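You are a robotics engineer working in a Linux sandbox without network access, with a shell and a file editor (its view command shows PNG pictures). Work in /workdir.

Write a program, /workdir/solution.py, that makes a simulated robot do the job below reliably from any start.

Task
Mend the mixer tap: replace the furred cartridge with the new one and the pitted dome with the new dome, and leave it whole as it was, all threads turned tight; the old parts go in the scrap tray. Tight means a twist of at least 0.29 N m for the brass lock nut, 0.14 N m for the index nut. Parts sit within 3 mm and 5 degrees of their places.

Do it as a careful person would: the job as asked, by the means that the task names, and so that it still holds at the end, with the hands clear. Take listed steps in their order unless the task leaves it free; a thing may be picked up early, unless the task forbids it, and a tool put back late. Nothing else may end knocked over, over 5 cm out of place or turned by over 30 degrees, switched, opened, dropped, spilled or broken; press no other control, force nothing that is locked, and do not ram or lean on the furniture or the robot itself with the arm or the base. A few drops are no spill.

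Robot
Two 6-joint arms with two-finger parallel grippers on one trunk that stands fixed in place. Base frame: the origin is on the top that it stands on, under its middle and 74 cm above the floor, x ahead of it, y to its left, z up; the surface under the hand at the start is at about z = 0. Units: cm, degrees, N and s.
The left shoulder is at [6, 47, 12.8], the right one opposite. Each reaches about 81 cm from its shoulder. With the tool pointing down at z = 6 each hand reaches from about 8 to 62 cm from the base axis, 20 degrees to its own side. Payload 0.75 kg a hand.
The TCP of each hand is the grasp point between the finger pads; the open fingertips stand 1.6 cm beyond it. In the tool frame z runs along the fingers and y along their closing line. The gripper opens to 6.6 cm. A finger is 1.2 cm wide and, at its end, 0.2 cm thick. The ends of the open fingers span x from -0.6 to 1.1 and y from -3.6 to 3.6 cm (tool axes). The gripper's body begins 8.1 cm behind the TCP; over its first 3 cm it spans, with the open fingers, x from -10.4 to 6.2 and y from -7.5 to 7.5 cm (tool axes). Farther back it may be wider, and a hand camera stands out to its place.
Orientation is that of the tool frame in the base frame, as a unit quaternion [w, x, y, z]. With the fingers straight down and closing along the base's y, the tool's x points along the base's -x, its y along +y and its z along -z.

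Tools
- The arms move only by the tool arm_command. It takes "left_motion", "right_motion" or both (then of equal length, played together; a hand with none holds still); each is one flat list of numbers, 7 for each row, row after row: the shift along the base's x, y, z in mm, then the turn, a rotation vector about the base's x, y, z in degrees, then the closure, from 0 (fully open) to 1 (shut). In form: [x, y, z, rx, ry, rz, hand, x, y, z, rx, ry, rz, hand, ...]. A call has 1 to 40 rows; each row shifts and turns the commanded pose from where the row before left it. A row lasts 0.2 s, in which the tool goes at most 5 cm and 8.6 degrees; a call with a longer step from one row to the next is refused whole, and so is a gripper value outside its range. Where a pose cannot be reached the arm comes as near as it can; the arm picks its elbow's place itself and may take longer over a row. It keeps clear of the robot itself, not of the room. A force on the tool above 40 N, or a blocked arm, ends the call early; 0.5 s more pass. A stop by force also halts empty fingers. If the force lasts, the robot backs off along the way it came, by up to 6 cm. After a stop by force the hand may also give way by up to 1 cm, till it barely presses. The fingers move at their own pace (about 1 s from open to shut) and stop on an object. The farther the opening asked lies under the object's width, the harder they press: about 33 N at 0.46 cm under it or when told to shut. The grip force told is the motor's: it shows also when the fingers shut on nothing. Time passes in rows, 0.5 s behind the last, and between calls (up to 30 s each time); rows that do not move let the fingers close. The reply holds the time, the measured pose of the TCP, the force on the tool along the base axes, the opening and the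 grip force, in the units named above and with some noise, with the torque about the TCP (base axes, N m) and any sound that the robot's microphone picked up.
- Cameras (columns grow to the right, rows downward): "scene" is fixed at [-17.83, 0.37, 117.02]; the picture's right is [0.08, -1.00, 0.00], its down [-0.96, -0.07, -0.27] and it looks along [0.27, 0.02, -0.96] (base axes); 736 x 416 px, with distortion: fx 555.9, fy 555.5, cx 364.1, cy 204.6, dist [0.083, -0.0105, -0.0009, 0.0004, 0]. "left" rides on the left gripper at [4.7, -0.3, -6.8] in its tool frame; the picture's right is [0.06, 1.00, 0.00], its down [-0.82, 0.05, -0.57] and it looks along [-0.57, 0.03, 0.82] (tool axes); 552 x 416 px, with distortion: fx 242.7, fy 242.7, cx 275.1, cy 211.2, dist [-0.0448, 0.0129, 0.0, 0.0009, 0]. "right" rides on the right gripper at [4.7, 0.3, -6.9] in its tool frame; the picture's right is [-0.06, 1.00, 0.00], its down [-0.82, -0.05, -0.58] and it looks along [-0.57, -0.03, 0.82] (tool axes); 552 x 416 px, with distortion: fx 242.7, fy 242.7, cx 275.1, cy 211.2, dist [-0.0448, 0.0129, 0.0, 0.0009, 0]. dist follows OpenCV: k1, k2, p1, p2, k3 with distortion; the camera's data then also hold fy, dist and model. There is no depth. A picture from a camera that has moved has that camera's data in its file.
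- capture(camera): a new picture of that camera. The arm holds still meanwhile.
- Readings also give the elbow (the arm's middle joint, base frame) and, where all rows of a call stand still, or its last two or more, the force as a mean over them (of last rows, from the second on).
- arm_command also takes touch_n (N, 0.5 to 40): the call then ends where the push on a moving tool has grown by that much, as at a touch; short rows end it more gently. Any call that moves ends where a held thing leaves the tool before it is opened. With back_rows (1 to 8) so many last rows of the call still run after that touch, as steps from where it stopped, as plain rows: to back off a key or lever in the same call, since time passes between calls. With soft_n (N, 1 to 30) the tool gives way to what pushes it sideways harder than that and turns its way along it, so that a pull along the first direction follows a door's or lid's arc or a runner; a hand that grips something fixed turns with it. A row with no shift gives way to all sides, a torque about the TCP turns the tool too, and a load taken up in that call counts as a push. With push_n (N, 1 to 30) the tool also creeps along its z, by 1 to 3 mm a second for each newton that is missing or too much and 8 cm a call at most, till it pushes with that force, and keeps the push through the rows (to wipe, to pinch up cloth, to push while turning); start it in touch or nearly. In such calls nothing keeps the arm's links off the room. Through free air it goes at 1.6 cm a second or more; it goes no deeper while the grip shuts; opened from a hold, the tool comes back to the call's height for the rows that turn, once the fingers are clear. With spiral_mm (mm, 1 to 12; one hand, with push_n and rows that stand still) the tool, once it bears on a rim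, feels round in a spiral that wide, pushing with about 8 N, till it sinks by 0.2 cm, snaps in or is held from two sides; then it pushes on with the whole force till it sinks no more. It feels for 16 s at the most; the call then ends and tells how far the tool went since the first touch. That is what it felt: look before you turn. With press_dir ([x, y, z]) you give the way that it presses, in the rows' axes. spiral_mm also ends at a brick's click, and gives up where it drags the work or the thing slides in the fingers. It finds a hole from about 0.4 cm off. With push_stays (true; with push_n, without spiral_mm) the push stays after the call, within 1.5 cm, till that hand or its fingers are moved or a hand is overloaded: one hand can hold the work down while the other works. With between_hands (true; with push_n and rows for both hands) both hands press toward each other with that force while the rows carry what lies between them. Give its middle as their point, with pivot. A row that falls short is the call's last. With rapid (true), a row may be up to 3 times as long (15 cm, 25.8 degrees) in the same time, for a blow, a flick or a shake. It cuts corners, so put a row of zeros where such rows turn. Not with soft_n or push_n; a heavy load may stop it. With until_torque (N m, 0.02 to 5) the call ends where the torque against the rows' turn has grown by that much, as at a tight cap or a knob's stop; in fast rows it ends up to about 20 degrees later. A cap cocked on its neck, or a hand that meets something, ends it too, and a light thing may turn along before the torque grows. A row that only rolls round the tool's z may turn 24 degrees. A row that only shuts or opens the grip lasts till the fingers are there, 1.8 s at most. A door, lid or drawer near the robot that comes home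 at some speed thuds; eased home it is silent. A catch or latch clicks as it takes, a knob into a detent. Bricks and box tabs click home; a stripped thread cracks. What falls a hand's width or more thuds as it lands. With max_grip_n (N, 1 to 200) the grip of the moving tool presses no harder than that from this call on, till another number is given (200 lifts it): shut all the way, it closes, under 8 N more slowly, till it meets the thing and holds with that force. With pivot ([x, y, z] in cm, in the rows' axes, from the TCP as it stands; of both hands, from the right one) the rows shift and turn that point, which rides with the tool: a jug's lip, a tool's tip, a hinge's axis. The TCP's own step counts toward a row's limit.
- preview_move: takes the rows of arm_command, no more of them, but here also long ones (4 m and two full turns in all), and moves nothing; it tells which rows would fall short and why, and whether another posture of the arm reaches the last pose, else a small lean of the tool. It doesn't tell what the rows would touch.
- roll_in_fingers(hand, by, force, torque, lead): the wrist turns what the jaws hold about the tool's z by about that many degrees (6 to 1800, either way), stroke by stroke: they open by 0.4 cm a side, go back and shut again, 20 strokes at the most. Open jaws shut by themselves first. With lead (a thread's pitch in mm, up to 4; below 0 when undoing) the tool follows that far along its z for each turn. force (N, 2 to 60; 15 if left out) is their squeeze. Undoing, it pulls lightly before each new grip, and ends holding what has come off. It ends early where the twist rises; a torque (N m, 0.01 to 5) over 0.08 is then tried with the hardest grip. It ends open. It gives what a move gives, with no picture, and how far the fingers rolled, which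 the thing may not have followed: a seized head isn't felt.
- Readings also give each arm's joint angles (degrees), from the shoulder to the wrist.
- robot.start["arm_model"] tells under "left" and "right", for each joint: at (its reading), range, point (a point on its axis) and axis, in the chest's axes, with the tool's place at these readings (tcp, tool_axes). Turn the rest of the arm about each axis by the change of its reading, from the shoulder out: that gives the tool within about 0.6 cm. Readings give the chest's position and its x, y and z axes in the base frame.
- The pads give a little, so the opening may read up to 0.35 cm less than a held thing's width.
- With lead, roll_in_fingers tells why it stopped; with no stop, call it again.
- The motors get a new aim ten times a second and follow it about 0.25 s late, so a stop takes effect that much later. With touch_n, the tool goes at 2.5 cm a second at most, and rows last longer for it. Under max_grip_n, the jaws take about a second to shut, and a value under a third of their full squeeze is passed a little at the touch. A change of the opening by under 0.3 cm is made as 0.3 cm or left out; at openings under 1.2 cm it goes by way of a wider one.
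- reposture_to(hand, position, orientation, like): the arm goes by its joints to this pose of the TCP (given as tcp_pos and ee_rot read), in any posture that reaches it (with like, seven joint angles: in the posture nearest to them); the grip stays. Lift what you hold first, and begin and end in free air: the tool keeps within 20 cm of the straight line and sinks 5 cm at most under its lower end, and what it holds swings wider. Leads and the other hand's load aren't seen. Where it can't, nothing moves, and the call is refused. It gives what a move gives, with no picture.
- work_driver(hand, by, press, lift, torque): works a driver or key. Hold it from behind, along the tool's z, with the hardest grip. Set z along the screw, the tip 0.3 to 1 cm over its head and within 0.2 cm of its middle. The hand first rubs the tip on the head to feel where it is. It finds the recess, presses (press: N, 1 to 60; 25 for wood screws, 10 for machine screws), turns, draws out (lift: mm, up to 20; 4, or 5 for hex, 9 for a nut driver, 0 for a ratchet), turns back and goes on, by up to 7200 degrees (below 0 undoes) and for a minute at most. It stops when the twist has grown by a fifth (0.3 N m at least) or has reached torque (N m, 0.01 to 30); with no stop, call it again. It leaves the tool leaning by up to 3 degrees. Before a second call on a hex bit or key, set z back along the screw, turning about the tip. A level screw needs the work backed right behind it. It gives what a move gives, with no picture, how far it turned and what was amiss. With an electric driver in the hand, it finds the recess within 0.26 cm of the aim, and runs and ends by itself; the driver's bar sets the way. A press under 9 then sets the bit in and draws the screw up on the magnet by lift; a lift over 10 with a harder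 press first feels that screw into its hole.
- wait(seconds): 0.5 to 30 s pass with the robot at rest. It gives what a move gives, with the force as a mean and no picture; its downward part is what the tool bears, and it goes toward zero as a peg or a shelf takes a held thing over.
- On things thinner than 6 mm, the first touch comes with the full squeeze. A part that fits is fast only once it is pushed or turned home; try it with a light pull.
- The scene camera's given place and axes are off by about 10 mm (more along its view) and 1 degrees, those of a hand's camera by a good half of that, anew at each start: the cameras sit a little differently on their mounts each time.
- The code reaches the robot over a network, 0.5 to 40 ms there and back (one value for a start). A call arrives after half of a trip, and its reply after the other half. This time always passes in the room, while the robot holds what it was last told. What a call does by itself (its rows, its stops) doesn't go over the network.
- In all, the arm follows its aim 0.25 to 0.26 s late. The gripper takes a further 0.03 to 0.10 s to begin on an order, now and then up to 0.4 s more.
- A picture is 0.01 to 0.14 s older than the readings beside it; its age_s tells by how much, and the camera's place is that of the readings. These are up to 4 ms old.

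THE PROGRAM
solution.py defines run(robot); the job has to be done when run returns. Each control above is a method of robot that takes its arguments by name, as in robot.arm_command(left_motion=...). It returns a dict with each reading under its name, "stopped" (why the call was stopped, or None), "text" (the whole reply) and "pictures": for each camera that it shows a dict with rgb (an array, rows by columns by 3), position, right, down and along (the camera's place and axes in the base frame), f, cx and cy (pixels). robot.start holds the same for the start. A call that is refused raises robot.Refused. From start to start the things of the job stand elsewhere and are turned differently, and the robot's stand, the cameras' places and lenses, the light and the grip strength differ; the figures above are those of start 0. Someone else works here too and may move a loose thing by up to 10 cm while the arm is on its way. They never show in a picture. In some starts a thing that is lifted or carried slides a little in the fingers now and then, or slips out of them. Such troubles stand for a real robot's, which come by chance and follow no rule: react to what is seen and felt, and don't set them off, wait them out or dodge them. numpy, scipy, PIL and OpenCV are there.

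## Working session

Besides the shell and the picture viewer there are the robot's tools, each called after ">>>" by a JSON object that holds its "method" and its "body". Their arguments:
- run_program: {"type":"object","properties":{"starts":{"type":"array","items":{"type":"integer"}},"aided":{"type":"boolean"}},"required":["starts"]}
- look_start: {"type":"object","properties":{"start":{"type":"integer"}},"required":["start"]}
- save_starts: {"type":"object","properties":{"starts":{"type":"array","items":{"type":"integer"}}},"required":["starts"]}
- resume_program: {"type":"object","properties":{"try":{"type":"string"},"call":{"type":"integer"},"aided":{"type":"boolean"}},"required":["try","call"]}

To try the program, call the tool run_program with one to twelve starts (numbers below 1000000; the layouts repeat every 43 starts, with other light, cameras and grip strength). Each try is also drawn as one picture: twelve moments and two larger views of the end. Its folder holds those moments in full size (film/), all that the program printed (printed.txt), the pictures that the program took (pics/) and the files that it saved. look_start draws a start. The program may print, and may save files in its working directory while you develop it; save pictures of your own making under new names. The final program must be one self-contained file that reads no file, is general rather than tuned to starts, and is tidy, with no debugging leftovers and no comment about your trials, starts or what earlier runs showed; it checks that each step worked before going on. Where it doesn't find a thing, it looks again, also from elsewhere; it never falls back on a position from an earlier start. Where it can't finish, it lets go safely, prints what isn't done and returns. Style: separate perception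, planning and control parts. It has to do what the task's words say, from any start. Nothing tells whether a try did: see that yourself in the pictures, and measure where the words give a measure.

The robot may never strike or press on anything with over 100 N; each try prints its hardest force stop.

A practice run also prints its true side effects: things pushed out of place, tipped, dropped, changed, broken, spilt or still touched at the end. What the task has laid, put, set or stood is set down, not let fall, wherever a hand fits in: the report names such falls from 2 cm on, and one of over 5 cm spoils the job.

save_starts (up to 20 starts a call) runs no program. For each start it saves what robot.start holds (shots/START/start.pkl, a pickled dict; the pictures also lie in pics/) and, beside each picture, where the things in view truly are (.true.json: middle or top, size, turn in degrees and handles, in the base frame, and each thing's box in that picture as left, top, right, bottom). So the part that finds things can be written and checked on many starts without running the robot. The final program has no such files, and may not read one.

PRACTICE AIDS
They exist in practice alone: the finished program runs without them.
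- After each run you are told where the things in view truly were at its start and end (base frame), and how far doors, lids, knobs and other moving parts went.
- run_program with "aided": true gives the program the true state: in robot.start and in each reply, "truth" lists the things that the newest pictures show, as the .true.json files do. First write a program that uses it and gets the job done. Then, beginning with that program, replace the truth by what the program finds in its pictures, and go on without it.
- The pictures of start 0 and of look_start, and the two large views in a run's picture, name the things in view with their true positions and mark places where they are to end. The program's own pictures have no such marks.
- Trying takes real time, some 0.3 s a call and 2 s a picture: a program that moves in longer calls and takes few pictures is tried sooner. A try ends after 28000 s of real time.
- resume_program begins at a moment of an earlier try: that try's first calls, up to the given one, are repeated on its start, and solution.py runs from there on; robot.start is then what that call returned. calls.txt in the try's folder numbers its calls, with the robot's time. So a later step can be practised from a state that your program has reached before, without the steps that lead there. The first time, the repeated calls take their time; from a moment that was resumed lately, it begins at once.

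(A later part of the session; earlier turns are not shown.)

>>> {"method": "run_program", "body": {"starts": [0,2,3,7,9,14], "aided": true}}

```text
start 0: the program ran to its end; ended at 1305 s after 937 calls; force stops 0; side effects: workroom easing oil tipped; workroom easing oil was pushed out of place; picture: runs/039_start0/film.png
truly, at the start (base frame, cm): new cartridge middle [7.4, -9.0, 5.0], turned -125.0 degrees; new dome middle [33.2, -14.1, 2.2], turned -94.0 degrees; tap lever middle [17.3, -2.0, 19.0], turned -150.0 degrees; index nut middle [19.0, -5.0, 20.5], turned -150.0 degrees; pitted dome middle [19.0, -5.0, 15.1], turned -150.0 degrees; mixer scrap top [26.5, -38.0, 0.4], turned -91.0 degrees; tap leaflet middle [41.9, 30.2, 13.3], turned -86.0 degrees; scrap tray middle [26.5, -38.0, 1.3], turned -91.0 degrees; large float middle [0.0, -29.0, 1.3], turned -79.0 degrees
truly, at the end (base frame, cm): new cartridge middle [7.4, -9.0, 5.0], turned -125.0 degrees; new dome middle [33.2, -14.1, 2.2], turned -94.0 degrees; brass lock nut middle [25.2, -22.6, 1.7], turned -118.0 degrees; tap lever middle [43.0, -23.0, 1.7], turned 122.0 degrees; furred cartridge middle [41.5, -38.7, 1.8], turned 166.0 degrees; pitted dome middle [28.5, -40.2, 2.6], turned -144.0 degrees; mixer scrap top [26.5, -38.0, 0.4], turned -91.0 degrees; large float middle [0.0, -29.0, 1.3], turned -79.0 degrees; tap leaflet middle [41.9, 30.2, 13.3], turned -86.0 degrees; small float middle [-8.0, -65.0, 1.1], turned -7.0 degrees; scrap tray middle [26.5, -38.0, 1.3], turned -91.0 degrees
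Test drop; trying again.
Test drop; trying again.
Test drop; trying again.
The robot refused a move (row 1 steps farther than a row can; nothing moved); trying again.
A pose is out of reach; trying again.
A pose is out of reach; trying again.
Stopped: a pose is out of reach. Not done: scrapping the furred cartridge, fitting the new cartridge, tightening the lock nut, fitting the new dome, fitting the lever, tightening the index nut, checking the scrap tray.
In bringing the hand clear: a pose is out of reach.
In bringing the hand clear: the robot refused a move (row 10 steps farther than a row can; nothing moved).

start 2: the program ran to its end; ended at 491 s after 314 calls; force stops 0; side effects: none; picture: runs/039_start2/film.png
truly, at the start (base frame, cm): new cartridge middle [11.9, 0.1, 5.0], turned -48.0 degrees; new dome middle [20.5, -13.2, 2.2], turned -108.0 degrees; tap lever middle [22.3, 3.0, 19.0], turned -150.0 degrees; index nut middle [24.0, 0.0, 20.5], turned -150.0 degrees; pitted dome middle [24.0, 0.0, 15.1], turned -150.0 degrees; mixer scrap top [32.3, -31.6, 0.4], turned -84.0 degrees; tap leaflet middle [42.8, 39.8, 13.3], turned -92.0 degrees; scrap tray middle [32.3, -31.6, 1.3], turned -84.0 degrees; large float middle [5.0, -24.0, 1.3], turned -79.0 degrees
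truly, at the end (base frame, cm): new cartridge middle [11.9, 0.1, 5.0], turned -48.0 degrees; new dome middle [20.5, -13.2, 2.2], turned -108.0 degrees; tap lever middle [22.3, 3.0, 19.0], turned -150.0 degrees; index nut middle [35.3, -14.7, 1.2], turned 49.0 degrees; pitted dome middle [24.0, 0.0, 15.1], turned -150.0 degrees; mixer scrap top [32.3, -31.6, 0.4], turned -84.0 degrees; tap leaflet middle [42.8, 39.8, 13.3], turned -92.0 degrees; scrap tray middle [32.3, -31.6, 1.3], turned -84.0 degrees; easing oil cap middle [66.0, -58.0, 15.2], turned -103.0 degrees
Test drop; trying again.
The index nut is not where it was; trying again.
The index nut is not where it was; trying again.
The index nut is not where it was; trying again.
Stopped: the index nut is not where it was. Not done: taking off the index nut, taking off the lever, scrapping the pitted dome, taking off the lock nut, scrapping the furred cartridge, fitting the new cartridge, tightening the lock nut, fitting the new dome, fitting the lever, tightening the index nut, checking the scrap tray.

start 3: the program ran to its end; ended at 567 s after 372 calls; force stops 0; side effects: none; picture: runs/039_start3/film.png
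truly, at the start (base frame, cm): new cartridge middle [9.5, -6.8, 5.0], turned 159.0 degrees; new dome middle [29.1, -22.3, 2.2], turned -59.0 degrees; tap lever middle [17.3, -2.0, 19.0], turned -150.0 degrees; index nut middle [19.0, -5.0, 20.5], turned -150.0 degrees; pitted dome middle [19.0, -5.0, 15.1], turned -150.0 degrees; mixer scrap top [26.9, -38.0, 0.4], turned -81.0 degrees; scrap tray middle [26.9, -38.0, 1.3], turned -81.0 degrees; tap leaflet middle [45.7, 16.8, 13.3], turned -91.0 degrees; large float middle [0.0, -29.0, 1.3], turned -79.0 degrees
truly, at the end (base frame, cm): new cartridge middle [9.5, -6.8, 5.0], turned 159.0 degrees; new dome middle [29.1, -22.3, 2.2], turned -59.0 degrees; tap lever middle [17.3, -2.0, 19.0], turned -150.0 degrees; index nut middle [6.7, -19.8, 1.2], turned 44.0 degrees; pitted dome middle [19.0, -5.0, 15.1], turned -150.0 degrees; mixer scrap top [26.9, -38.0, 0.4], turned -81.0 degrees; scrap tray middle [26.9, -38.0, 1.3], turned -81.0 degrees; easing oil cap middle [61.0, -63.0, 15.2], turned -103.0 degrees; tap grease lid middle [59.0, -50.0, 4.2], turned -86.0 degrees; tap leaflet middle [45.7, 16.8, 13.3], turned -91.0 degrees; tap grease tub middle [59.0, -50.0, 2.4], turned -86.0 degrees
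The part left the fingers; trying again.
The index nut is not where it was; trying again.
The index nut is not where it was; trying again.
The index nut is not where it was; trying again.
Stopped: the index nut is not where it was. Not done: taking off the index nut, taking off the lever, scrapping the pitted dome, taking off the lock nut, scrapping the furred cartridge, fitting the new cartridge, tightening the lock nut, fitting the new dome, fitting the lever, tightening the index nut, checking the scrap tray.

start 7: the program ran to its end; ended at 439 s after 351 calls; force stops 0; side effects: none; picture: runs/039_start7/film.png
truly, at the start (base frame, cm): new cartridge middle [36.4, -11.4, 5.0], turned -41.0 degrees; new dome middle [15.1, -7.0, 2.2], turned 72.0 degrees; tap lever middle [22.3, 3.0, 19.0], turned -150.0 degrees; index nut middle [24.0, 0.0, 20.5], turned -150.0 degrees; pitted dome middle [24.0, 0.0, 15.1], turned -150.0 degrees; mixer scrap top [22.5, -31.9, 0.4], turned -125.0 degrees; scrap tray middle [22.5, -31.9, 1.3], turned -125.0 degrees; large float middle [5.0, -24.0, 1.3], turned -79.0 degrees
truly, at the end (base frame, cm): new cartridge middle [36.4, -11.4, 5.0], turned -41.0 degrees; new dome middle [15.1, -7.0, 2.2], turned 72.0 degrees; tap lever middle [34.7, -47.3, 1.7], turned 90.0 degrees; index nut middle [38.2, -23.8, 0.8], turned -93.0 degrees; furred cartridge middle [24.0, 0.0, 15.6], turned -150.0 degrees; pitted dome middle [24.0, 0.0, 15.1], turned -150.0 degrees; mixer scrap top [22.5, -31.9, 0.4], turned -125.0 degrees; scrap tray middle [22.5, -31.9, 1.3], turned -125.0 degrees; easing oil cap middle [66.0, -58.0, 15.2], turned -103.0 degrees
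The part left the fingers; trying again.
The fingers don't hold the lever; trying again.
The lever doesn't sit right in the fingers; trying again.
The lever doesn't sit right in the fingers; trying again.
Stopped: the lever doesn't sit right in the fingers. Not done: taking off the lever, scrapping the pitted dome, taking off the lock nut, scrapping the furred cartridge, fitting the new cartridge, tightening the lock nut, fitting the new dome, fitting the lever, tightening the index nut, checking the scrap tray.

start 9: the program ran to its end; ended at 2194 s after 1310 calls; force stops 0; side effects: none; picture: runs/039_start9/film.png
truly, at the start (base frame, cm): new cartridge middle [31.4, -18.4, 5.0], turned 126.0 degrees; new dome middle [49.3, -12.5, 2.2], turned -105.0 degrees; tap lever middle [32.3, -2.0, 19.0], turned -150.0 degrees; index nut middle [34.0, -5.0, 20.5], turned -150.0 degrees; pitted dome middle [34.0, -5.0, 15.1], turned -150.0 degrees; mixer scrap top [37.2, -37.9, 0.4], turned -97.0 degrees; scrap tray middle [37.2, -37.9, 1.3], turned -97.0 degrees; large float middle [15.0, -29.0, 1.3], turned -79.0 degrees
truly, at the end (base frame, cm): new cartridge middle [31.4, -18.4, 5.0], turned 126.0 degrees; new dome middle [49.3, -12.5, 2.2], turned -105.0 degrees; tap lever middle [32.3, -2.0, 19.0], turned -150.0 degrees; index nut middle [19.2, -6.4, 1.2], turned -1.0 degrees; pitted dome middle [34.0, -5.0, 15.1], turned -150.0 degrees; mixer scrap top [37.2, -37.9, 0.4], turned -97.0 degrees; scrap tray middle [37.2, -37.9, 1.3], turned -97.0 degrees; large float middle [15.0, -29.0, 1.3], turned -79.0 degrees
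Test drop; trying again.
The index nut is not to be seen; trying again.
The index nut is not to be seen; trying again.
The robot refused a move (row 1 steps farther than a row can; nothing moved); trying again.
Stopped: the index nut is not to be seen. Not done: taking off the index nut, taking off the lever, scrapping the pitted dome, taking off the lock nut, scrapping the furred cartridge, fitting the new cartridge, tightening the lock nut, fitting the new dome, fitting the lever, tightening the index nut, checking the scrap tray.

start 14: the program ran to its end; ended at 1729 s after 1490 calls; force stops 0; side effects: none; picture: runs/039_start14/film.png
truly, at the start (base frame, cm): new cartridge middle [14.6, -12.4, 5.0], turned -102.0 degrees; new dome middle [12.6, 8.3, 2.2], turned -101.0 degrees; tap lever middle [22.3, 3.0, 19.0], turned -150.0 degrees; index nut middle [24.0, 0.0, 20.5], turned -150.0 degrees; pitted dome middle [24.0, 0.0, 15.1], turned -150.0 degrees; mixer scrap top [30.5, -32.7, 0.4], turned -111.0 degrees; scrap tray middle [30.5, -32.7, 1.3], turned -111.0 degrees; tap leaflet middle [48.5, 27.0, 13.3], turned -89.0 degrees; large float middle [5.0, -24.0, 1.3], turned -79.0 degrees
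truly, at the end (base frame, cm): new dome middle [24.1, 0.0, 15.1], turned -70.0 degrees; tap lever middle [22.3, 3.0, 19.0], turned -150.0 degrees; index nut middle [24.0, 0.0, 20.5], turned -50.0 degrees; furred cartridge middle [28.5, -28.8, 5.4], turned 10.0 degrees; pitted dome middle [31.8, -35.7, 2.6], turned 166.0 degrees; mixer scrap top [30.5, -32.7, 0.4], turned -111.0 degrees; tap leaflet middle [48.5, 27.0, 13.3], turned -89.0 degrees; scrap tray middle [30.5, -32.7, 1.3], turned -111.0 degrees; easing oil cap middle [66.0, -58.0, 15.2], turned -103.0 degrees
Test drop; trying again.
Test drop; trying again.
The lock nut is tightened to about 0.72 N m.
The index nut is tightened to about 0.22 N m.
The tap is mended.
```

```bash
cd /workdir/runs && grep -v "fit_tap\|fit_fingers" 039_start0/log.txt | cut -c1-250 | tail -130
```

```text
 342     slide [ 29.28 -24.32   2.71]/y-105/t40 4.00 -> -0.02 p [ 29.37 -24.25   2.69] F [-4.6 -1.7  0.4]
 347     close 30.00 -> 5.33
 350    inspect -> None pitted dome hold [ 1.56  0.01 -0.65] pitch 140.4 s0.62 TRUE [ 29.3 -23.5   3.8] tilt 179 err [-0.03  0.14  4.15]
 350    > park
 350     plan_put [ 25. -23.   0.] None -> [ 22.9  -22.36   2.78]/side-17
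 355     > set_down [ 22.9  -22.36   2.78]/side-17
 359      inspect -> None pitted dome hold [ 1.55  0.   -0.62] pitch 139.8 s0.61 TRUE [ 24.8 -22.7   2.4] tilt 90 err [-1.91  0.69  3.84]
 367      slide [ 24.31 -22.77   2.56]/y-17/t50 3.00 -> 0.89 p [ 24.37 -22.74   3.45] F [ 0.6 -3.1  6.7]
 370    > locate pitted dome
 370     > seek_fallen pitted dome [ 22.96 -22.32   2.78]/side-17
 381      find_covered [51, 52, 53] [(11.8, -38.5), (24.8, -23.3), (8.4, -11.7), (3.7, -6.1), (39.9, 7.6)]
 395      find_fallen [54, 55, 56] [ 24.82 -23.26   0.  ] [ 22.74 -22.56   2.64]/side-18 s0.59 all ['0.21', '0.59', '0.18'] mid [ 24.83 -23.25   2.64] [([24.8, -23.0, 2.7], 90)] 2s
 395    fallen_grasp (50, -40) [ 25.21 -23.38   3.47]/y-198/t50 room 1.9
 395    > grip pitted dome [ 22.74 -22.56   2.64]/side-18 [ 25.21 -23.38   3.47]/y-198/t50
 401     measure pitted dome [ 22.74 -22.56   2.64]/side-18 3.00 -> [ 22.7  -22.51   2.58]/side-18 TRUE [ 24.8 -23.   -1.1] tilt 90 err [-2.11  0.75  3.68]
 408     slide [ 25.17 -23.33   3.41]/y-198/t50 4.00 -> -0.02 p [ 25.14 -23.26   3.4 ] F [-3.5 -1.1  0.8]
 412     close 30.00 -> 5.29
 415    inspect -> None pitted dome hold [-1.14 -0.02  2.43] pitch -38.9 s0.75 TRUE [ 24.9 -22.9   2.7] tilt 90 err [-2.13  0.76  3.65]
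 415    > park
 415     plan_put [ 25. -23.   0.] None -> [ 25. -23.   0.]/-15
 420     > set_down [ 25. -23.   0.]/-15
 424      inspect -> None pitted dome hold [-1.15 -0.05  2.38] pitch -39.7 s0.73 TRUE [ 24.8 -22.6   3.4] tilt 1 err [0.07 0.07 0.13]
 431      slide [ 24.38 -22.86   1.57]/y-195/t40 3.00 -> 1.09 p [ 24.45 -22.78   2.66] F [-1.  -0.7 10.5]
 436         find 61 pitted dome [[ 25.03 -22.99  -0.01]/-15 s0.67]
 436      measure pitted dome [ 25.09 -22.91   0.  ]/-15 2.00 -> [ 25.03 -22.99  -0.01]/-15 TRUE [ 25.  -22.8   0. ] tilt 0 err [ 0.03  0.07 -0.01]
 436    > locate pitted dome
 436     > seek_standing pitted dome [ 25.03 -22.99   0.  ]/-15
 441         find 62 pitted dome [[ 25.04 -23.06  -0.15]/0 s0.64, [ 20.19 -22.79  -0.02]/-0 s0.00, [ 26.12 -27.87   0.02]/0 s0.00]
 441   plan_pick right pitted dome [ 25.04 -23.06  -0.15]/0 -> [ 25.04 -23.06   2.85]/y45/t0 room 4.0
 441   > grip pitted dome [ 25.04 -23.06  -0.15]/0 [ 25.04 -23.06   2.85]/y45/t0
 446       find 63 pitted dome [[ 25.01 -23.02  -0.04]/0 s0.62]
 446    measure pitted dome [ 25.04 -23.06  -0.15]/0 3.00 -> [ 25.01 -23.02  -0.04]/0 TRUE [ 25.  -22.8   0. ] tilt 0 err [ 0.01  0.04 -0.04]
 454    slide [ 25.01 -23.02   2.96]/y45/t0 4.00 -> -0.02 p [ 24.97 -22.95   2.94] F [0.5 2.7 2.8]
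 457    close 30.00 -> 5.29
 460   inspect -> None pitted dome hold [ 0.05 -0.01  2.87] pitch -0.3 s0.68 TRUE [ 25.  -22.8   4. ] tilt 0 err [ 0.09  0.02 -0.08]
 460  > scrap
 460   > locate_tray
 468   plan_put [ 28.51 -40.38   0.4 ] -> [ 28.51 -40.38   0.4 ]/0
 468   > set_down [ 28.51 -40.38   0.4 ]/0
 472    inspect -> None pitted dome hold [ 0.07 -0.02  2.85] pitch -0.0 s0.81 TRUE [ 28.4 -40.3   4. ] tilt 1 err [ 0.13  0.05 -0.11]
 481    slide [ 28.56 -40.32   2.25]/y45/t0 3.00 -> 0.86 p [ 28.66 -40.28   3.11] F [ 0.4  0.1 10.8]
 486       find 68 pitted dome [[ 28.64 -40.37   0.33]/-0 s0.81]
 486    measure pitted dome [ 28.63 -40.33   0.4 ]/0 2.00 -> [ 28.64 -40.37   0.33]/-0 TRUE [ 28.5 -40.2   0.4] tilt 0 err [ 0.13  0.09 -0.07]
 486 > remove lock nut
 486  > detach lock nut
 486   > grip_on_tap lock nut -44.78
 493    see_on_tap lock nut -> [18.94 -5.23 12.98]/121 s0.63 TRUE [19. -5. 13.] tilt 0 err [-0.07  0.03 -0.02]
 499    slide [19.01 -5.26 15.7 ]/y-45/t0 4.00 -> -0.01 p [19.07 -5.26 15.69] F [0.3 0.8 2. ]
 501    close 30.00 -> 4.68
 501   > unscrew lock nut
 512    close 30.00 -> 4.72
 523    close 30.00 -> 4.72
 535    close 30.00 -> 4.64
 546    close 30.00 -> 4.72
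 555    slide [18.99 -5.25 17.93]/y-217/t0 7.00 -> 0.02 p [18.99 -5.2  17.91] F [-0.2 -1.6 -5.4]
 558   inspect -> None lock nut hold [ 0.05 -0.    3.45] pitch 1.1 s0.70 TRUE [19.  -5.  20.5] tilt 1 err [ 0.02 -0.01 -0.1 ]
 562  SPILL lock nut [ 22.06 -21.68   4.38]
 564  > free_hand
 567  > pick lock nut
 567   > stand_up lock nut
 567    > locate lock nut
 567     > seek_fallen lock nut [ 22.02 -21.71   0.  ]/0
 576      find_covered [71, 72, 73] [(10.7, -38.2), (33.4, -35.0), (24.6, -22.2), (8.1, -11.6), (3.8, -6.0), (-5.2, 5.7), (45.2, 8.1), (35.1, 8.5)]
 590      find_fallen [74, 75, 76] [ 24.65 -22.21   0.  ] [ 23.08 -21.53   2.32]/side-25 s0.66 all ['0.18', '0.66', '0.21'] mid [ 24.58 -22.23   2.32] [([24.6, -22.0, 2.4], 90)] 1s
 590    fallen_grasp (50, -40) [ 25.17 -22.5    3.15]/y-205/t50 room 2.1
 590    > grip lock nut [ 23.08 -21.53   2.32]/side-25 [ 25.17 -22.5    3.15]/y-205/t50
 596     measure lock nut [ 23.08 -21.53   2.32]/side-25 3.00 -> [ 22.97 -21.47   2.34]/side-25 TRUE [ 24.6 -22.   -0.4] tilt 90 err [-1.64  0.79  2.74]
 601     slide [ 25.06 -22.44   3.18]/y-205/t50 4.00 -> 0.03 p [ 25.13 -22.36   3.21] F [1.6 0.5 2.7]
 604     close 30.00 -> 4.68
 607    inspect -> None lock nut hold [-0.88 -0.03  2.34] pitch -42.0 s0.81 TRUE [ 24.7 -22.    3.3] tilt 90 err [-1.69  0.78  2.79]
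 607    > park
 607     plan_put [ 25. -23.   0.] None -> [ 25. -23.   0.]/-15
 612     > set_down [ 25. -23.   0.]/-15
 616      inspect -> None lock nut hold [-0.77 -0.02  3.53] pitch -38.2 s0.68 TRUE [ 25.3 -23.    2.8] tilt 3 err [ 0.5  -0.01 -0.3 ]
 625      slide [ 23.47 -22.58   2.25]/y-195/t38 3.00 -> 0.77 p [ 23.55 -22.58   3.02] F [-0.6 -1.   7.2]
 630         find 81 lock nut [[ 24.85 -22.94  -0.14]/-15 s0.59]
 630      measure lock nut [ 25.1  -22.98   0.  ]/-15 2.00 -> [ 24.85 -22.94  -0.14]/-15 TRUE [ 24.7 -22.7   0. ] tilt 0 err [ 0.15  0.02 -0.14]
 630    > locate lock nut
 630     > seek_standing lock nut [ 24.85 -22.94   0.  ]/-15
 635         find 82 lock nut [[ 24.85 -23.05   0.02]/-0 s0.55, [ 22.64 -19.99  -0.01]/0 s0.01, [ 21.63 -21.35   0.01]/0 s0.01]
 635   plan_pick right lock nut [ 24.85 -23.05   0.02]/-0 -> [ 24.85 -23.05   2.72]/y45/t0 room 3.9
 635   > grip lock nut [ 24.85 -23.05   0.02]/-0 [ 24.85 -23.05   2.72]/y45/t0
 640       find 83 lock nut [[ 24.75 -22.95  -0.11]/0 s0.58, [ 22.62 -20.04   0.1 ]/0 s0.03, [ 29.05 -23.5    0.07]/-0 s0.00]
 640    measure lock nut [ 24.85 -23.05   0.02]/-0 3.00 -> [ 24.75 -22.95  -0.11]/0 TRUE [ 24.7 -22.7   0. ] tilt 0 err [ 0.04  0.01 -0.11]
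 648    slide [ 24.75 -22.95   2.59]/y45/t0 4.00 -> -0.04 p [ 24.69 -22.97   2.55] F [0.7 1.2 3.6]
 649    close 30.00 -> 4.72
 652   inspect -> None lock nut hold [-0.07 -0.01  2.57] pitch 0.9 s0.61 TRUE [ 24.6 -23.    3.8] tilt 0 err [ 0.02  0.04 -0.05]
 652  > park
 652   plan_put [ 25. -23.   0.] None -> [ 25. -23.   0.]/-0
 657   > set_down [ 25. -23.   0.]/-0
 661    inspect -> None lock nut hold [-0.06 -0.    2.55] pitch 0.9 s0.62 TRUE [ 24.9 -23.    3.3] tilt 1 err [-0.01  0.01 -0.01]
 671    slide [ 24.92 -23.06   1.55]/y45/t1 3.00 -> 0.90 p [ 25.1  -22.85   2.45] F [3.5 3.9 6.3]
 676       find 87 lock nut [[ 25.19 -22.8   -0.07]/0 s0.61]
 676    measure lock nut [ 25.2  -22.76   0.  ]/-0 2.00 -> [ 25.19 -22.8   -0.07]/0 TRUE [ 25.2 -22.6   0. ] tilt 0 err [-0.01  0.06 -0.07]
 676 > discard furred cartridge
 676  > detach furred cartridge
 676   > grip_on_tap furred cartridge 72.72
 683    see_on_tap furred cartridge -> [18.99 -5.27 10.6 ]/121 s0.58 TRUE [19.  -5.  10.6] tilt 0 err [-0.02 -0.01  0.  ]
 690    slide [19.01 -5.26 16.1 ]/y73/t0 4.00 -> 0.01 p [18.99 -5.28 16.11] F [3.  8.2 2.3]
 691    close 30.00 -> 3.35
 705   slide [18.96 -5.28 19.7 ]/y73/t0 30.00 -> -0.85 p [19.01 -5.25 20.55] F [ 0.1 -0.3 -4.8]
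 708   inspect -> None furred cartridge hold [0.04 0.01 5.44] pitch 0.1 s0.67 TRUE [19.  -5.  15.1] tilt 2 err [0.05 0.1  0.17]
 711  SPILL furred cartridge [ 42.94 -32.09   4.02]
 713  > free_hand
 716  > locate_tray
 723  > locate furred cartridge
 723   > seek_fallen furred cartridge [ 43.   -32.12   0.  ]/0
 732    find_covered [92, 93, 94] [(65.1, -64.6), (68.1, -62.7), (59.8, -61.1), (58.8, -51.6), (40.9, -41.8), (67.9, -42.7), (25.3, -41.8), (33.7, -38.8), (68.5, -24.3), (33.2, -10.5), (37.7, 6.9)]
 746    find_fallen [95, 96, 97] [ 40.9  -41.77   0.  ] [ 42.84 -33.92   1.8 ]/side-104 s0.25 all ['0.00', '0.25', '0.00'] mid [ 41.65 -38.78   1.8 ] [([41.5, -38.7, 1.8], 90)] 4s
 762    find_fallen [98, 99, 100] [ 33.7  -38.75   0.  ] [ 28.43 -41.35  -0.04]/0 s0.00 all ['0.00', '0.00', '0.00'] mid [ 28.43 -41.35   4.96] [([41.5, -38.7, 1.8], 90)] 4s
 778    find_fallen [101, 102, 103] [ 25.3 -41.8   0.4] [ 24.65 -42.81   0.46]/0 s0.00 all ['0.00', '0.00', '0.00'] mid [ 24.65 -42.81   5.46] [([41.5, -38.7, 1.8], 90)] 4s
 794    find_fallen [104, 105, 106] [ 33.17 -10.51   0.  ] [ 32.37 -14.3   -0.08]/0 s0.00 all ['0.00', '0.00', '0.00'] mid [ 32.37 -14.3    4.92] [] 4s
 809    find_fallen [107, 108, 109] [ 58.76 -51.63   0.  ] [ 60.45 -50.05   0.06]/-0 s0.00 all ['0.00', '0.00', '0.00'] mid [ 60.45 -50.05   5.06] [] 4s
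 889    find_covered [92, 93, 94, 111, 112, 113, 114, 115, 116, 117, 118, 119, 120, 121, 122, 123, 124, 125, 126, 127, 128, 129, 130, 131, 132] [(68.5, -13.0), (74.6, -69.0), (79.0, -71.7), (62.8, -66.6), (71.0, -66.0), (59.1, -63.4), (59.2, -51.7), 
 900    TEXT arm_command ['heard: thud']
 908    find_fallen [134, 135, 136] [ 59.15 -63.45   0.  ] [ 61.48 -61.77  10.09]/y-0/t0 s0.14 all ['0.00', '0.00', '0.14'] mid [ 61.48 -61.77   5.09] [([41.5, -38.7, 1.8], 90)] 4s
 921    TEXT arm_command ['right hand out of reach, approached as far as the arm can: row 4 (row 4: joint 1 at its end (1 is at the shoulder); short by 0.4 cm and 2.0 degrees)']
 922    TEXT arm_command ['right hand out of reach, approached as far as the arm can: row 24 (row 24: joint 5, 6 at its end (1 is at the shoulder); short by 0.6 cm and 4.0 degrees)']
 923    !! TROUBLE in seek_fallen the robot refused a move (row 1 steps farther than a row can; nothing moved) p [ -6.02 -42.23  22.83] w 5.94
 923  > free_hand
 925   !! TROUBLE in free_hand a pose is out of reach p [ -5.97 -42.14  22.82] w 6.59
 925  > free_hand
 927   !! TROUBLE in free_hand a pose is out of reach p [ -5.99 -42.1   22.83] w 6.59
 927  > free_hand
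 929   !! TROUBLE in free_hand a pose is out of reach p [ -5.99 -42.1   22.83] w 6.59
 929 > free_hand
 931  !! TROUBLE in free_hand a pose is out of reach p [ -5.99 -42.1   22.83] w 6.59
 935 TEXT arm_command ['right hand out of reach, approached as far as the arm can: row 4 (row 4: joint 5 at its end (1 is at the shoulder); short by 0.3 cm and 4.0 degrees)']
 936 TEXT arm_command ['right hand out of reach, approached as far as the arm can: row 1 (row 1: joint 5 at its end (1 is at the shoulder); short by 0.3 cm and 3.0 degrees)']
 937 END t 1305.0 real 1115 cpu 82 mem 329
```

```bash
cd /workdir/runs && grep -v "fit_tap\|fit_fingers" 039_start7/log.txt | cut -c1-250 | tail -100
```

```text
   0 > survey
  32  > calibrate [24.37  1.47  0.  ]/0 20.00 index nut 19.70
  46      find 11 index nut [[22.08  2.6  18.78]/0 s0.37]
  46      find 12 index nut [[21.62  1.71 19.03]/0 s0.52]
  46      find 13 index nut [[21.65  0.81 20.08]/-0 s0.60]
  46      find 14 index nut [[21.57  1.05 19.96]/0 s0.65, [21.87  2.5  19.92]/-0 s0.00]
  66  swing -1.18 -> None
  66 TAP [23.94 -0.05  0.  ]/-1 true [24.  0.  0.] lever 119.8 tray [ 22.04 -31.91   0.  ]/54 [22.5, -31.9, 1.3] [('new cartridge', array([ 36.32, -11.53,  -0.13]), [36.4, -11.4, 5.0]), ('new dome', array([14.98, -6.91, -0.11]), [15.1, -7.0, 2.2])]
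  66 > remove index nut
  66  > detach index nut
  66   > grip_on_tap index nut -48.43
  71    see_on_tap index nut -> [23.95 -0.05 19.69]/120 s0.70 TRUE [24.   0.  19.7] tilt 0 err [ 0.01 -0.   -0.01]
  80    slide [23.94 -0.05 21.7 ]/y-48/t0 4.00 -> -0.29 p [23.86 -0.07 21.41] F [-0.5  0.7  0.6]
  86    close 30.00 -> 2.27
  86   > unscrew index nut
  98    close 30.00 -> 2.27
 111    close 30.00 -> 2.30
 123    close 30.00 -> 2.30
 134    close 30.00 -> 2.30
 147    close 30.00 -> 2.27
 159    close 30.00 -> 2.27
 168    slide [23.99  0.03 23.29]/y-268/t0 7.00 -> -0.29 p [23.97 -0.01 23.58] F [ 0.5  0.6 -4.2]
 171   inspect -> None index nut hold [ 0.04 -0.02  1.98] pitch -0.1 s0.80 TRUE [24.1  0.1 21.6] tilt 1 err [ 0.03 -0.02 -0.  ]
 171  no spill pose
 171  > park
 171   plan_put [ 38. -24.   0.] None -> [ 38. -24.   0.]/-150
 176   > set_down [ 38. -24.   0.]/-150
 180    inspect -> None index nut hold [-0.02 -0.02  2.18] pitch -0.4 s0.76 TRUE [ 38.2 -23.8   3. ] tilt 1 err [-0.21 -0.19  0.02]
 189    slide [ 37.99 -24.     1.18]/y42/t0 3.00 -> 1.05 p [ 38.04 -24.     2.23] F [-1.4 -1.4  6.8]
 194       find 25 index nut [[ 37.95 -24.04   0.06]/-150 s0.67]
 194    measure index nut [ 38.06 -24.     0.  ]/-150 2.00 -> [ 37.95 -24.04   0.06]/-150 TRUE [ 38.2 -23.8   0. ] tilt 0 err [-0.19 -0.18  0.06]
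 194 > remove lever
 194  > detach lever
 194   > grip_on_tap lever 119.80
 201    see_on_tap lever -> [23.94 -0.04 17.17]/120 s0.66 TRUE [24.02  0.01 17.3 ] tilt 0 err [-0.03 -0.   -0.13]
 208    slide [23.94 -0.05 19.3 ]/y-240/t0 4.00 -> -0.14 p [24.   -0.03 19.16] F [4.3 9.5 3.6]
 212    close 30.00 -> 4.32
 218   TEXT arm_command ['heard: pop']
 218   slide [23.96 -0.05 20.8 ]/y-240/t0 30.00 -> -0.22 p [23.97 -0.02 21.02] F [-0.3  0.5 -3.6]
 219   TEXT arm_command ['stopped in row 5 (right hand): the held thing left the tool; the commanded pose is now the measured one']
 219   !! TROUBLE in detach the part left the fingers p [23.6  -0.01 24.14] w 0.0
 219  > free_hand
 224  > detach lever
 224   > grip_on_tap lever 119.80
 239    find_leaning [27, 28, 29] [23.85 -0.26 19.42]/93 s0.52 tilt 38 dir 62 mid [24.2   0.39 20.37] [([24.2, 3.5, 18.9], 38)]
 239    see_on_tap lever -> [23.85 -0.26 19.42]/93 s0.66 TRUE [23.72  0.08 13.9 ] tilt 38 err [ 0.19 -0.29  5.52]
 250    slide [24.14  0.28 21.21]/y-267/t0 4.00 -> -0.03 p [24.09  0.15 21.18] F [-0.8 -2.6 -1.5]
 253    close 30.00 -> 4.67
 253    !! TROUBLE in grip_on_tap the fingers don't hold the lever p [24.13  0.29 21.25] w 4.67
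 253  > free_hand
 258  > detach lever
 258   > grip_on_tap lever 119.80
 272    find_leaning [30, 31, 32] [23.84 -0.28 19.45]/92 s0.52 tilt 39 dir 63 mid [24.18  0.4  20.38] [([24.2, 3.5, 18.9], 39)]
 272    see_on_tap lever -> [23.84 -0.28 19.45]/92 s0.66 TRUE [23.72  0.08 13.8 ] tilt 39 err [ 0.18 -0.31  5.65]
 287    slide [24.12  0.28 21.23]/y-268/t0 4.00 -> 0.04 p [24.03  0.31 21.26] F [ 4.3 13.9  4.6]
 290    close 30.00 -> 4.64
 295   slide [24.14  0.26 22.8 ]/y-268/t0 30.00 -> -0.10 p [24.15  0.25 22.9 ] F [ -5.1 -12.4  -6.9]
 298   inspect -> None lever hold [0.27 0.01 2.65] pitch 30.6 s0.29 TRUE [23.82  0.08 15.7 ] tilt 38 err [ 0.41 -0.03  4.82]
 298  > park
 298   plan_put [ 47. -29.   0.] 23.70 -> [ 47. -29.   0.]/24
 303   > set_down [ 47. -29.   0.]/24
 307    !! TROUBLE in inspect the lever doesn't sit right in the fingers p [ 45.93 -29.4    6.17] w 4.64
 307  > free_hand
 307   > park
 307    plan_put [ 37. -39.   0.] 14.47 -> [ 37. -39.   0.]/14
 311    > set_down [ 37. -39.   0.]/14
 315     !! TROUBLE in inspect the lever doesn't sit right in the fingers p [ 35.9  -39.28   5.87] w 4.64
 315  > free_hand
 315   > park
 315    plan_put [ 46. -38.   0.] 12.68 -> [ 46. -38.   0.]/13
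 320    > set_down [ 46. -38.   0.]/13
 324     !! TROUBLE in inspect the lever doesn't sit right in the fingers p [ 44.89 -38.2    5.72] w 4.64
 324 > free_hand
 324  > park
 324   plan_put [ 31. -48.   0.] -2.29 -> [ 31. -48.   0.]/-2
 328   > set_down [ 31. -48.   0.]/-2
 332    inspect -> None lever hold [ 0.45 -0.01  2.52] pitch 33.2 s0.29 TRUE [ 31.05 -47.7    2.3 ] tilt 19 err [-0.12 -0.09  1.07]
 340    slide [ 30.   -48.01   1.35]/y1/t33 3.00 -> 1.08 p [ 30.13 -48.01   2.43] F [-3.  -1.9  6.4]
 345       find 42 lever [[ 30.69 -47.51   0.1 ]/-1 s0.41]
 345    measure lever [ 31.14 -48.     0.  ]/-2 2.00 -> [ 30.69 -47.51   0.1 ]/-1 TRUE [ 31.25 -47.3    0.  ] tilt 0 err [-0.5  -0.16  0.1 ]
 351 END t 438.8 real 423 cpu 37 mem 229
```

```bash
cd /workdir/runs && for s in 2 3 9; do echo == $s; grep -E "SPILL|find_covered|find_fallen|fallen_grasp|measure|TROUBLE|TEXT" 039_start$s/log.txt | cut -c1-250 | head -24; done; echo == 14;  grep -E "SPILL|spill|find_covered|find_fallen|fallen_grasp|TROUBLE|TEXT|plan_put" 039_start14/log.txt | cut -c1-250
```

```text
== 2
 176  SPILL index nut [ 34.62 -13.83   4.12]
 190      find_covered [23, 24, 25] [(35.7, -14.8), (10.6, 3.0)]
 204      find_fallen [26, 27, 28] [ 35.69 -14.76   0.  ] [ 35.1  -14.22   1.19]/side-41 s0.50 all ['0.00', '0.50', '0.26'] mid [ 35.71 -14.74   1.19] [([35.3, -14.7, 1.2], 90)] 1s
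 204    fallen_grasp (50, -40) [ 36.49 -15.42   1.86]/y-41/t40 room 1.6
 210     measure index nut [ 35.1  -14.22   1.19]/side-41 3.00 -> None
 210     !! TROUBLE in grip the index nut is not where it was p [ 36.67 -15.45   5.32] w 3.98
 222      find_covered [30, 31, 32] [(35.8, -14.7), (16.0, 11.6)]
 236      find_fallen [33, 34, 35] [ 35.82 -14.74   0.  ] [ 35.09 -14.21   1.18]/side-41 s0.52 all ['0.00', '0.52', '0.24'] mid [ 35.7  -14.73   1.18] [([35.3, -14.7, 1.2], 90)] 1s
 236    fallen_grasp (50, -40) [ 36.48 -15.4    1.86]/y-41/t40 room 1.6
 242     measure index nut [ 35.09 -14.21   1.18]/side-41 3.00 -> None
 242     !! TROUBLE in grip the index nut is not where it was p [ 36.41 -15.32   5.18] w 3.98
 254      find_covered [37, 38, 39] [(35.8, -14.7), (15.9, 12.1)]
 268      find_fallen [40, 41, 42] [ 35.78 -14.68   0.  ] [ 35.1  -14.21   1.17]/side-41 s0.52 all ['0.00', '0.52', '0.24'] mid [ 35.7  -14.74   1.17] [([35.3, -14.7, 1.2], 90)] 1s
 268    fallen_grasp (50, -40) [ 36.48 -15.42   1.86]/y-41/t40 room 1.6
 274     measure index nut [ 35.1  -14.21   1.17]/side-41 3.00 -> None
 274     !! TROUBLE in grip the index nut is not where it was p [ 36.49 -15.37   5.25] w 3.98
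 286      find_covered [44, 45, 46] [(35.7, -14.8), (16.1, 11.3)]
 300      find_fallen [47, 48, 49] [ 35.74 -14.76   0.  ] [ 35.09 -14.21   1.19]/side-41 s0.53 all ['0.00', '0.53', '0.24'] mid [ 35.7  -14.73   1.19] [([35.3, -14.7, 1.2], 90)] 1s
 300    fallen_grasp (50, -40) [ 36.49 -15.41   1.86]/y-41/t40 room 1.6
 306     measure index nut [ 35.09 -14.21   1.19]/side-41 3.00 -> None
 306     !! TROUBLE in grip the index nut is not where it was p [ 36.64 -15.27   5.45] w 3.98
== 3
 169    TEXT arm_command ['heard: thud', 'stopped in row 13 (right hand): the held thing left the tool; the commanded pose is now the measured one']
 169    !! TROUBLE in set_down the part left the fingers p [ 16.05 -23.     7.88] w 0.0
 183      find_covered [24, 25, 26] [(6.6, -45.0), (8.8, -37.8), (14.0, -29.0), (1.4, -27.1), (8.5, -3.6), (36.3, 3.4), (23.5, 9.3)]
 197      find_fallen [27, 28, 29] [ 13.97 -29.     0.  ] [ 14.07 -29.06   1.43]/y0/t0 s0.56 all ['0.00', '0.17', '0.56'] mid [ 14.07 -29.06   0.63] [([14.1, -29.0, 0.8], 180)] 1s
 197    fallen_grasp (50, -40) [ 13.85 -28.25   1.86]/y-255/t40 room 1.6
 203     measure index nut [ 14.07 -29.06   1.43]/y0/t0 3.00 -> [ 14.06 -29.09   1.59]/y0/t0 TRUE [ 14.1 -29.    0. ] tilt 180 err [ 0.07 -0.15  1.59]
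 248      find_covered [34, 35, 36] [(4.6, -46.7), (5.8, -37.2), (0.2, -28.6), (-1.0, -28.7), (33.1, -20.8), (6.4, -19.8), (10.2, -3.7), (2.6, 6.5), (18.9, 10.7)]
 262      find_fallen [37, 38, 39] [  6.43 -19.77   0.  ] [  7.24 -20.33   1.13]/side137 s0.49 all ['0.00', '0.49', '0.29'] mid [  6.66 -19.78   1.13] [([6.7, -19.8, 1.2], 90)] 1s
 262    fallen_grasp (50, -40) [  5.9  -19.08   1.86]/y-223/t40 room 1.6
 268     measure index nut [  7.24 -20.33   1.13]/side137 3.00 -> None
 268     !! TROUBLE in grip the index nut is not where it was p [  5.9  -19.03   5.14] w 3.96
 280      find_covered [41, 42, 43] [(4.8, -46.6), (5.8, -37.2), (0.1, -28.9), (-1.1, -28.9), (33.2, -20.7), (6.5, -19.8), (10.2, -3.6), (-0.5, 9.3), (22.5, 4.9), (19.0, 9.8)]
 294      find_fallen [44, 45, 46] [  6.45 -19.78   0.  ] [  7.23 -20.33   1.11]/side136 s0.49 all ['0.00', '0.49', '0.30'] mid [  6.65 -19.77   1.11] [([6.7, -19.8, 1.2], 90)] 1s
 294    fallen_grasp (50, -40) [  5.91 -19.06   1.86]/y-224/t40 room 1.6
 300     measure index nut [  7.23 -20.33   1.11]/side136 3.00 -> None
 300     !! TROUBLE in grip the index nut is not where it was p [  5.84 -19.09   5.14] w 3.96
 312      find_covered [48, 49, 50] [(4.9, -46.7), (6.2, -44.9), (5.9, -37.2), (-0.0, -29.0), (-1.2, -28.9), (33.1, -20.6), (6.4, -19.8), (10.2, -3.7), (-0.4, 9.1), (20.0, 9.3)]
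 326      find_fallen [51, 52, 53] [  6.45 -19.79   0.  ] [  7.21 -20.35   1.11]/side135 s0.50 all ['0.00', '0.50', '0.29'] mid [  6.65 -19.78   1.11] [([6.7, -19.8, 1.2], 90)] 1s
 326    fallen_grasp (50, -40) [  5.91 -19.05   1.86]/y-225/t40 room 1.4
 332     measure index nut [  7.21 -20.35   1.11]/side135 3.00 -> None
 332     !! TROUBLE in grip the index nut is not where it was p [  5.7  -19.17   5.02] w 3.96
 344      find_covered [55, 56, 57] [(4.7, -46.6), (6.1, -44.9), (5.7, -37.2), (0.7, -31.0), (-1.2, -28.9), (-0.7, -27.2), (33.1, -20.6), (6.5, -19.8), (10.2, -3.7), (-0.5, 9.3), (22.6, 5.2), (19.2, 9.8)]
 358      find_fallen [58, 59, 60] [  6.45 -19.78   0.  ] [  7.21 -20.34   1.14]/side135 s0.51 all ['0.00', '0.51', '0.29'] mid [  6.64 -19.78   1.14] [([6.7, -19.8, 1.2], 90)] 1s
 358    fallen_grasp (50, -40) [  5.91 -19.05   1.86]/y-225/t40 room 1.4
== 9
 183  SPILL index nut [20.58 -6.25  4.71]
 198      find_covered [23, 24, 25] [(14.6, -26.4), (52.8, -13.9), (53.9, -10.7), (15.6, -6.1), (-6.8, 5.5), (33.3, 8.1), (-9.2, 15.6)]
 212      find_fallen [26, 27, 28] [15.59 -6.12  0.  ] [15.62 -6.19  1.47]/y0/t0 s0.54 all ['0.00', '0.20', '0.54'] mid [15.62 -6.19  0.67] [([15.7, -6.4, 0.8], 180)] 1s
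 212    fallen_grasp (50, -40) [15.84 -5.38  1.86]/y75/t40 room 1.6
 218     measure index nut [15.62 -6.19  1.47]/y0/t0 3.00 -> [15.63 -6.18  1.47]/y0/t0 TRUE [15.7 -6.4  0. ] tilt 180 err [ 0.04 -0.25  1.47]
 260      find_covered [33, 34, 35] [(14.6, -26.4), (52.9, -13.8), (53.8, -10.3), (19.0, -6.2), (-7.5, 6.2), (33.2, 9.8), (-11.3, 15.0)]
 274      find_fallen [36, 37, 38] [19.   -6.16  0.  ] [19.07 -6.99  1.14]/side91 s0.24 all ['0.00', '0.24', '0.23'] mid [19.06 -6.19  1.14] [([19.2, -6.4, 1.2], 90)] 1s
 289      find_fallen [39, 40, 41] [ 14.56 -26.44   0.  ] [ 15.62 -27.46   1.19]/side81 s0.16 all ['0.00', '0.16', '0.09'] mid [ 15.75 -26.67   1.19] [([19.2, -6.4, 1.2], 90)] 1s
 314      find_fallen [44, 45, 46] [ 52.87 -13.79   0.  ] [ 51.9  -12.04   0.97]/side-3 s0.11 all ['0.00', '0.11', '0.04'] mid [ 52.7  -12.08   0.97] [([19.2, -6.4, 1.2], 90)] 1s
 391      find_covered [33, 34, 35, 48, 49, 50, 51, 52, 53, 54, 55, 56, 57, 58, 59, 60, 61, 62, 63, 64, 65, 66, 67] [(75.3, -64.1), (73.1, -51.1), (13.2, -41.6), (76.8, -49.6), (17.0, -29.8), (14.5, -29.6), (16.0, -28.1), (16.0, -26.6), (63.6, 1.6), 
 405      find_fallen [68, 69, 70] [ 15.95 -28.1    0.  ] [ 15.4  -28.9    1.77]/y0/t0 s0.18 all ['0.00', '0.16', '0.18'] mid [ 15.4  -28.9    0.97] [([19.2, -6.4, 1.2], 90)] 1s
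 420      find_fallen [71, 72, 73] [ 17.05 -29.78   0.  ] [ 16.41 -29.56   1.28]/side-29 s0.17 all ['0.00', '0.17', '0.10'] mid [ 17.11 -29.94   1.28] [([19.2, -6.4, 1.2], 90)] 1s
 436      find_fallen [74, 75, 76] [ 14.46 -29.57   0.  ] [ 15.17 -29.04   1.29]/side149 s0.17 all ['0.00', '0.17', '0.12'] mid [ 14.48 -28.63   1.29] [([19.2, -6.4, 1.2], 90)] 1s
 528     !! TROUBLE in locate the index nut is not to be seen p [ 41.12 -12.66  24.24] w 3.54
 540      find_covered [102, 103, 104] [(14.6, -26.4), (52.9, -13.8), (53.7, -10.2), (19.0, -6.2), (40.1, 2.4), (-8.4, 5.9), (33.7, 8.8), (-10.4, 14.9)]
 554      find_fallen [105, 106, 107] [19.   -6.16  0.  ] [19.05 -7.    1.16]/side90 s0.24 all ['0.00', '0.24', '0.22'] mid [19.05 -6.2   1.16] [([19.2, -6.4, 1.2], 90)] 1s
 569      find_fallen [108, 109, 110] [ 14.63 -26.43   0.  ] [ 12.68 -28.01   1.25]/side-16 s0.20 all ['0.00', '0.20', '0.09'] mid [ 13.45 -28.23   1.25] [([19.2, -6.4, 1.2], 90)] 1s
 599      find_fallen [114, 115, 116] [ 52.87 -13.79   0.  ] [ 51.16 -12.97  -0.04]/0 s0.00 all ['0.00', '0.06', '0.06'] mid [ 51.16 -12.97   0.76] [([19.2, -6.4, 1.2], 90)] 1s
 668      find_covered [102, 103, 104, 117, 118, 119, 120, 121, 122, 123, 124, 125, 126, 127, 128, 129, 130, 131, 132, 133, 134, 135, 136] [(75.2, -64.1), (73.2, -51.2), (76.8, -49.5), (13.5, -41.3), (17.1, -29.8), (15.0, -28.9), (16.0, -26.6), (66.6
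 682      find_fallen [137, 138, 139] [ 15.05 -28.94   0.  ] [ 15.97 -28.01   1.43]/side63 s0.21 all ['0.00', '0.21', '0.11'] mid [ 16.33 -27.29   1.43] [([19.2, -6.4, 1.2], 90)] 1s
 697      find_fallen [140, 141, 142] [ 17.06 -29.79   0.  ] [ 16.35 -29.63   1.28]/side-31 s0.17 all ['0.00', '0.17', '0.10'] mid [ 17.03 -30.04   1.28] [([19.2, -6.4, 1.2], 90)] 1s
 713      find_fallen [144, 145] [ 13.47 -41.34   0.  ] [ 15.44 -41.31   1.18]/side-145 s0.23 all ['0.00', '0.23', '0.17'] mid [ 14.79 -41.77   1.18] [([19.2, -6.4, 1.2], 90)] 1s
 796     !! TROUBLE in locate the index nut is not to be seen p [ 41.22 -12.4   23.8 ] w 4.74
 808      find_covered [170, 171, 172] [(14.4, -26.5), (35.2, -19.0), (52.9, -13.8), (53.7, -10.2), (19.1, -6.2), (39.7, 3.5), (-8.1, 5.8), (33.9, 8.3), (-9.9, 15.8)]
== 14
 183  no spill pose
 183   plan_put [ 36. -15.   0.] None -> [ 36. -15.   0.]/-150
 225   TEXT arm_command ['heard: pop']
 228   plan_put [ 43. -22.   0.] 34.06 -> [ 43. -22.   0.]/34
 285  no spill pose
 294   plan_put [ 31.33 -35.7    0.4 ] -> [ 31.33 -35.7    0.4 ]/75
 399  no spill pose
 399   plan_put [ 17. -24.   0.] None -> [ 17. -24.   0.]/-135
 468  SPILL furred cartridge [ 24.73 -13.08   4.17]
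 489    find_covered [46, 47, 48] [(10.3, -36.7), (25.9, -22.4), (51.9, -17.3), (12.2, -10.2), (3.5, -4.7), (42.0, 11.8), (-2.4, 6.0), (24.1, 10.9)]
 503    find_fallen [49, 50, 51] [ 25.9  -22.37   0.  ] [ 25.22 -14.71   1.6 ]/side-86 s0.41 all ['0.00', '0.41', '0.00'] mid [ 25.57 -19.7    1.6 ] [([25.7, -19.7, 1.8], 90)] 4s
 513      find_covered [52, 53, 54] [(10.8, -38.2), (25.9, -22.2), (12.4, -9.7), (3.3, -5.0), (44.7, 6.4)]
 527      find_fallen [55, 56, 57] [ 25.86 -22.23   0.  ] [ 25.24 -14.67   1.64]/side-86 s0.39 all ['0.00', '0.39', '0.00'] mid [ 25.57 -19.66   1.64] [([25.7, -19.7, 1.8], 90)] 4s
 527    fallen_grasp (50, -40) None
 527    fallen_grasp (0, -1, 20, -20) [ 25.52 -18.91   2.64]/y-266/t0 room 2.4
 550     plan_put [ 25. -17.   0.] None -> [ 28.56 -13.49   1.75]/side-135
 582      find_covered [63, 64, 65] [(10.3, -37.8), (23.3, -19.0), (12.4, -9.8), (4.2, -4.4), (43.4, 7.6), (-1.2, 6.4)]
 596      find_fallen [66, 67, 68] [ 23.28 -18.95   0.  ] [ 28.55 -13.66   1.46]/side-135 s0.43 all ['0.00', '0.43', '0.08'] mid [ 25.03 -17.21   1.46] [([25.3, -17.1, 1.7], 90)] 4s
 596    fallen_grasp (50, -40) [ 24.8  -17.45   2.06]/y-135/t40 room 0.3
 624     plan_put [ 25. -17.   0.] None -> [ 25. -17.   0.]/75
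 683   plan_put [ 28.14 -28.88   0.4 ] -> [ 28.14 -28.88   0.4 ]/-30
 730  SPILL new cartridge [ 21.41 -18.59   4.07]
 745      find_covered [85, 86, 87] [(10.2, -37.9), (26.7, -16.5), (3.1, -5.0), (-5.0, 6.8), (41.1, 7.9), (22.5, 10.8), (28.3, 12.5)]
 759      find_fallen [88, 89, 90] [ 26.71 -16.5    0.  ] [ 23.1  -17.91   1.57]/side22 s0.58 all ['0.01', '0.58', '0.00'] mid [ 27.72 -16.     1.57] [([27.8, -16.1, 1.8], 90)] 4s
 759    fallen_grasp (50, -40) [ 28.03 -15.87   2.17]/y22/t40 room 1.9
 782     plan_put [ 10. -12.   0.] None -> [ 10. -12.   0.]/105
 834   plan_put [23.96  0.04 10.6 ] None -> [23.96  0.04 10.6 ]/-15
 902   plan_put [23.96  0.04 13.  ] None -> [23.96  0.04 13.  ]/0
1089  no spill pose
1089   plan_put [23.96  0.04 12.9 ] None -> [23.96  0.04 12.9 ]/30
1152   plan_put [23.96  0.04 17.3 ] 119.50 -> [23.96  0.04 17.3 ]/119
1214    TEXT arm_command ['heard: snap']
1243   plan_put [23.96  0.04 19.7 ] None -> [23.96  0.04 19.7 ]/30
```

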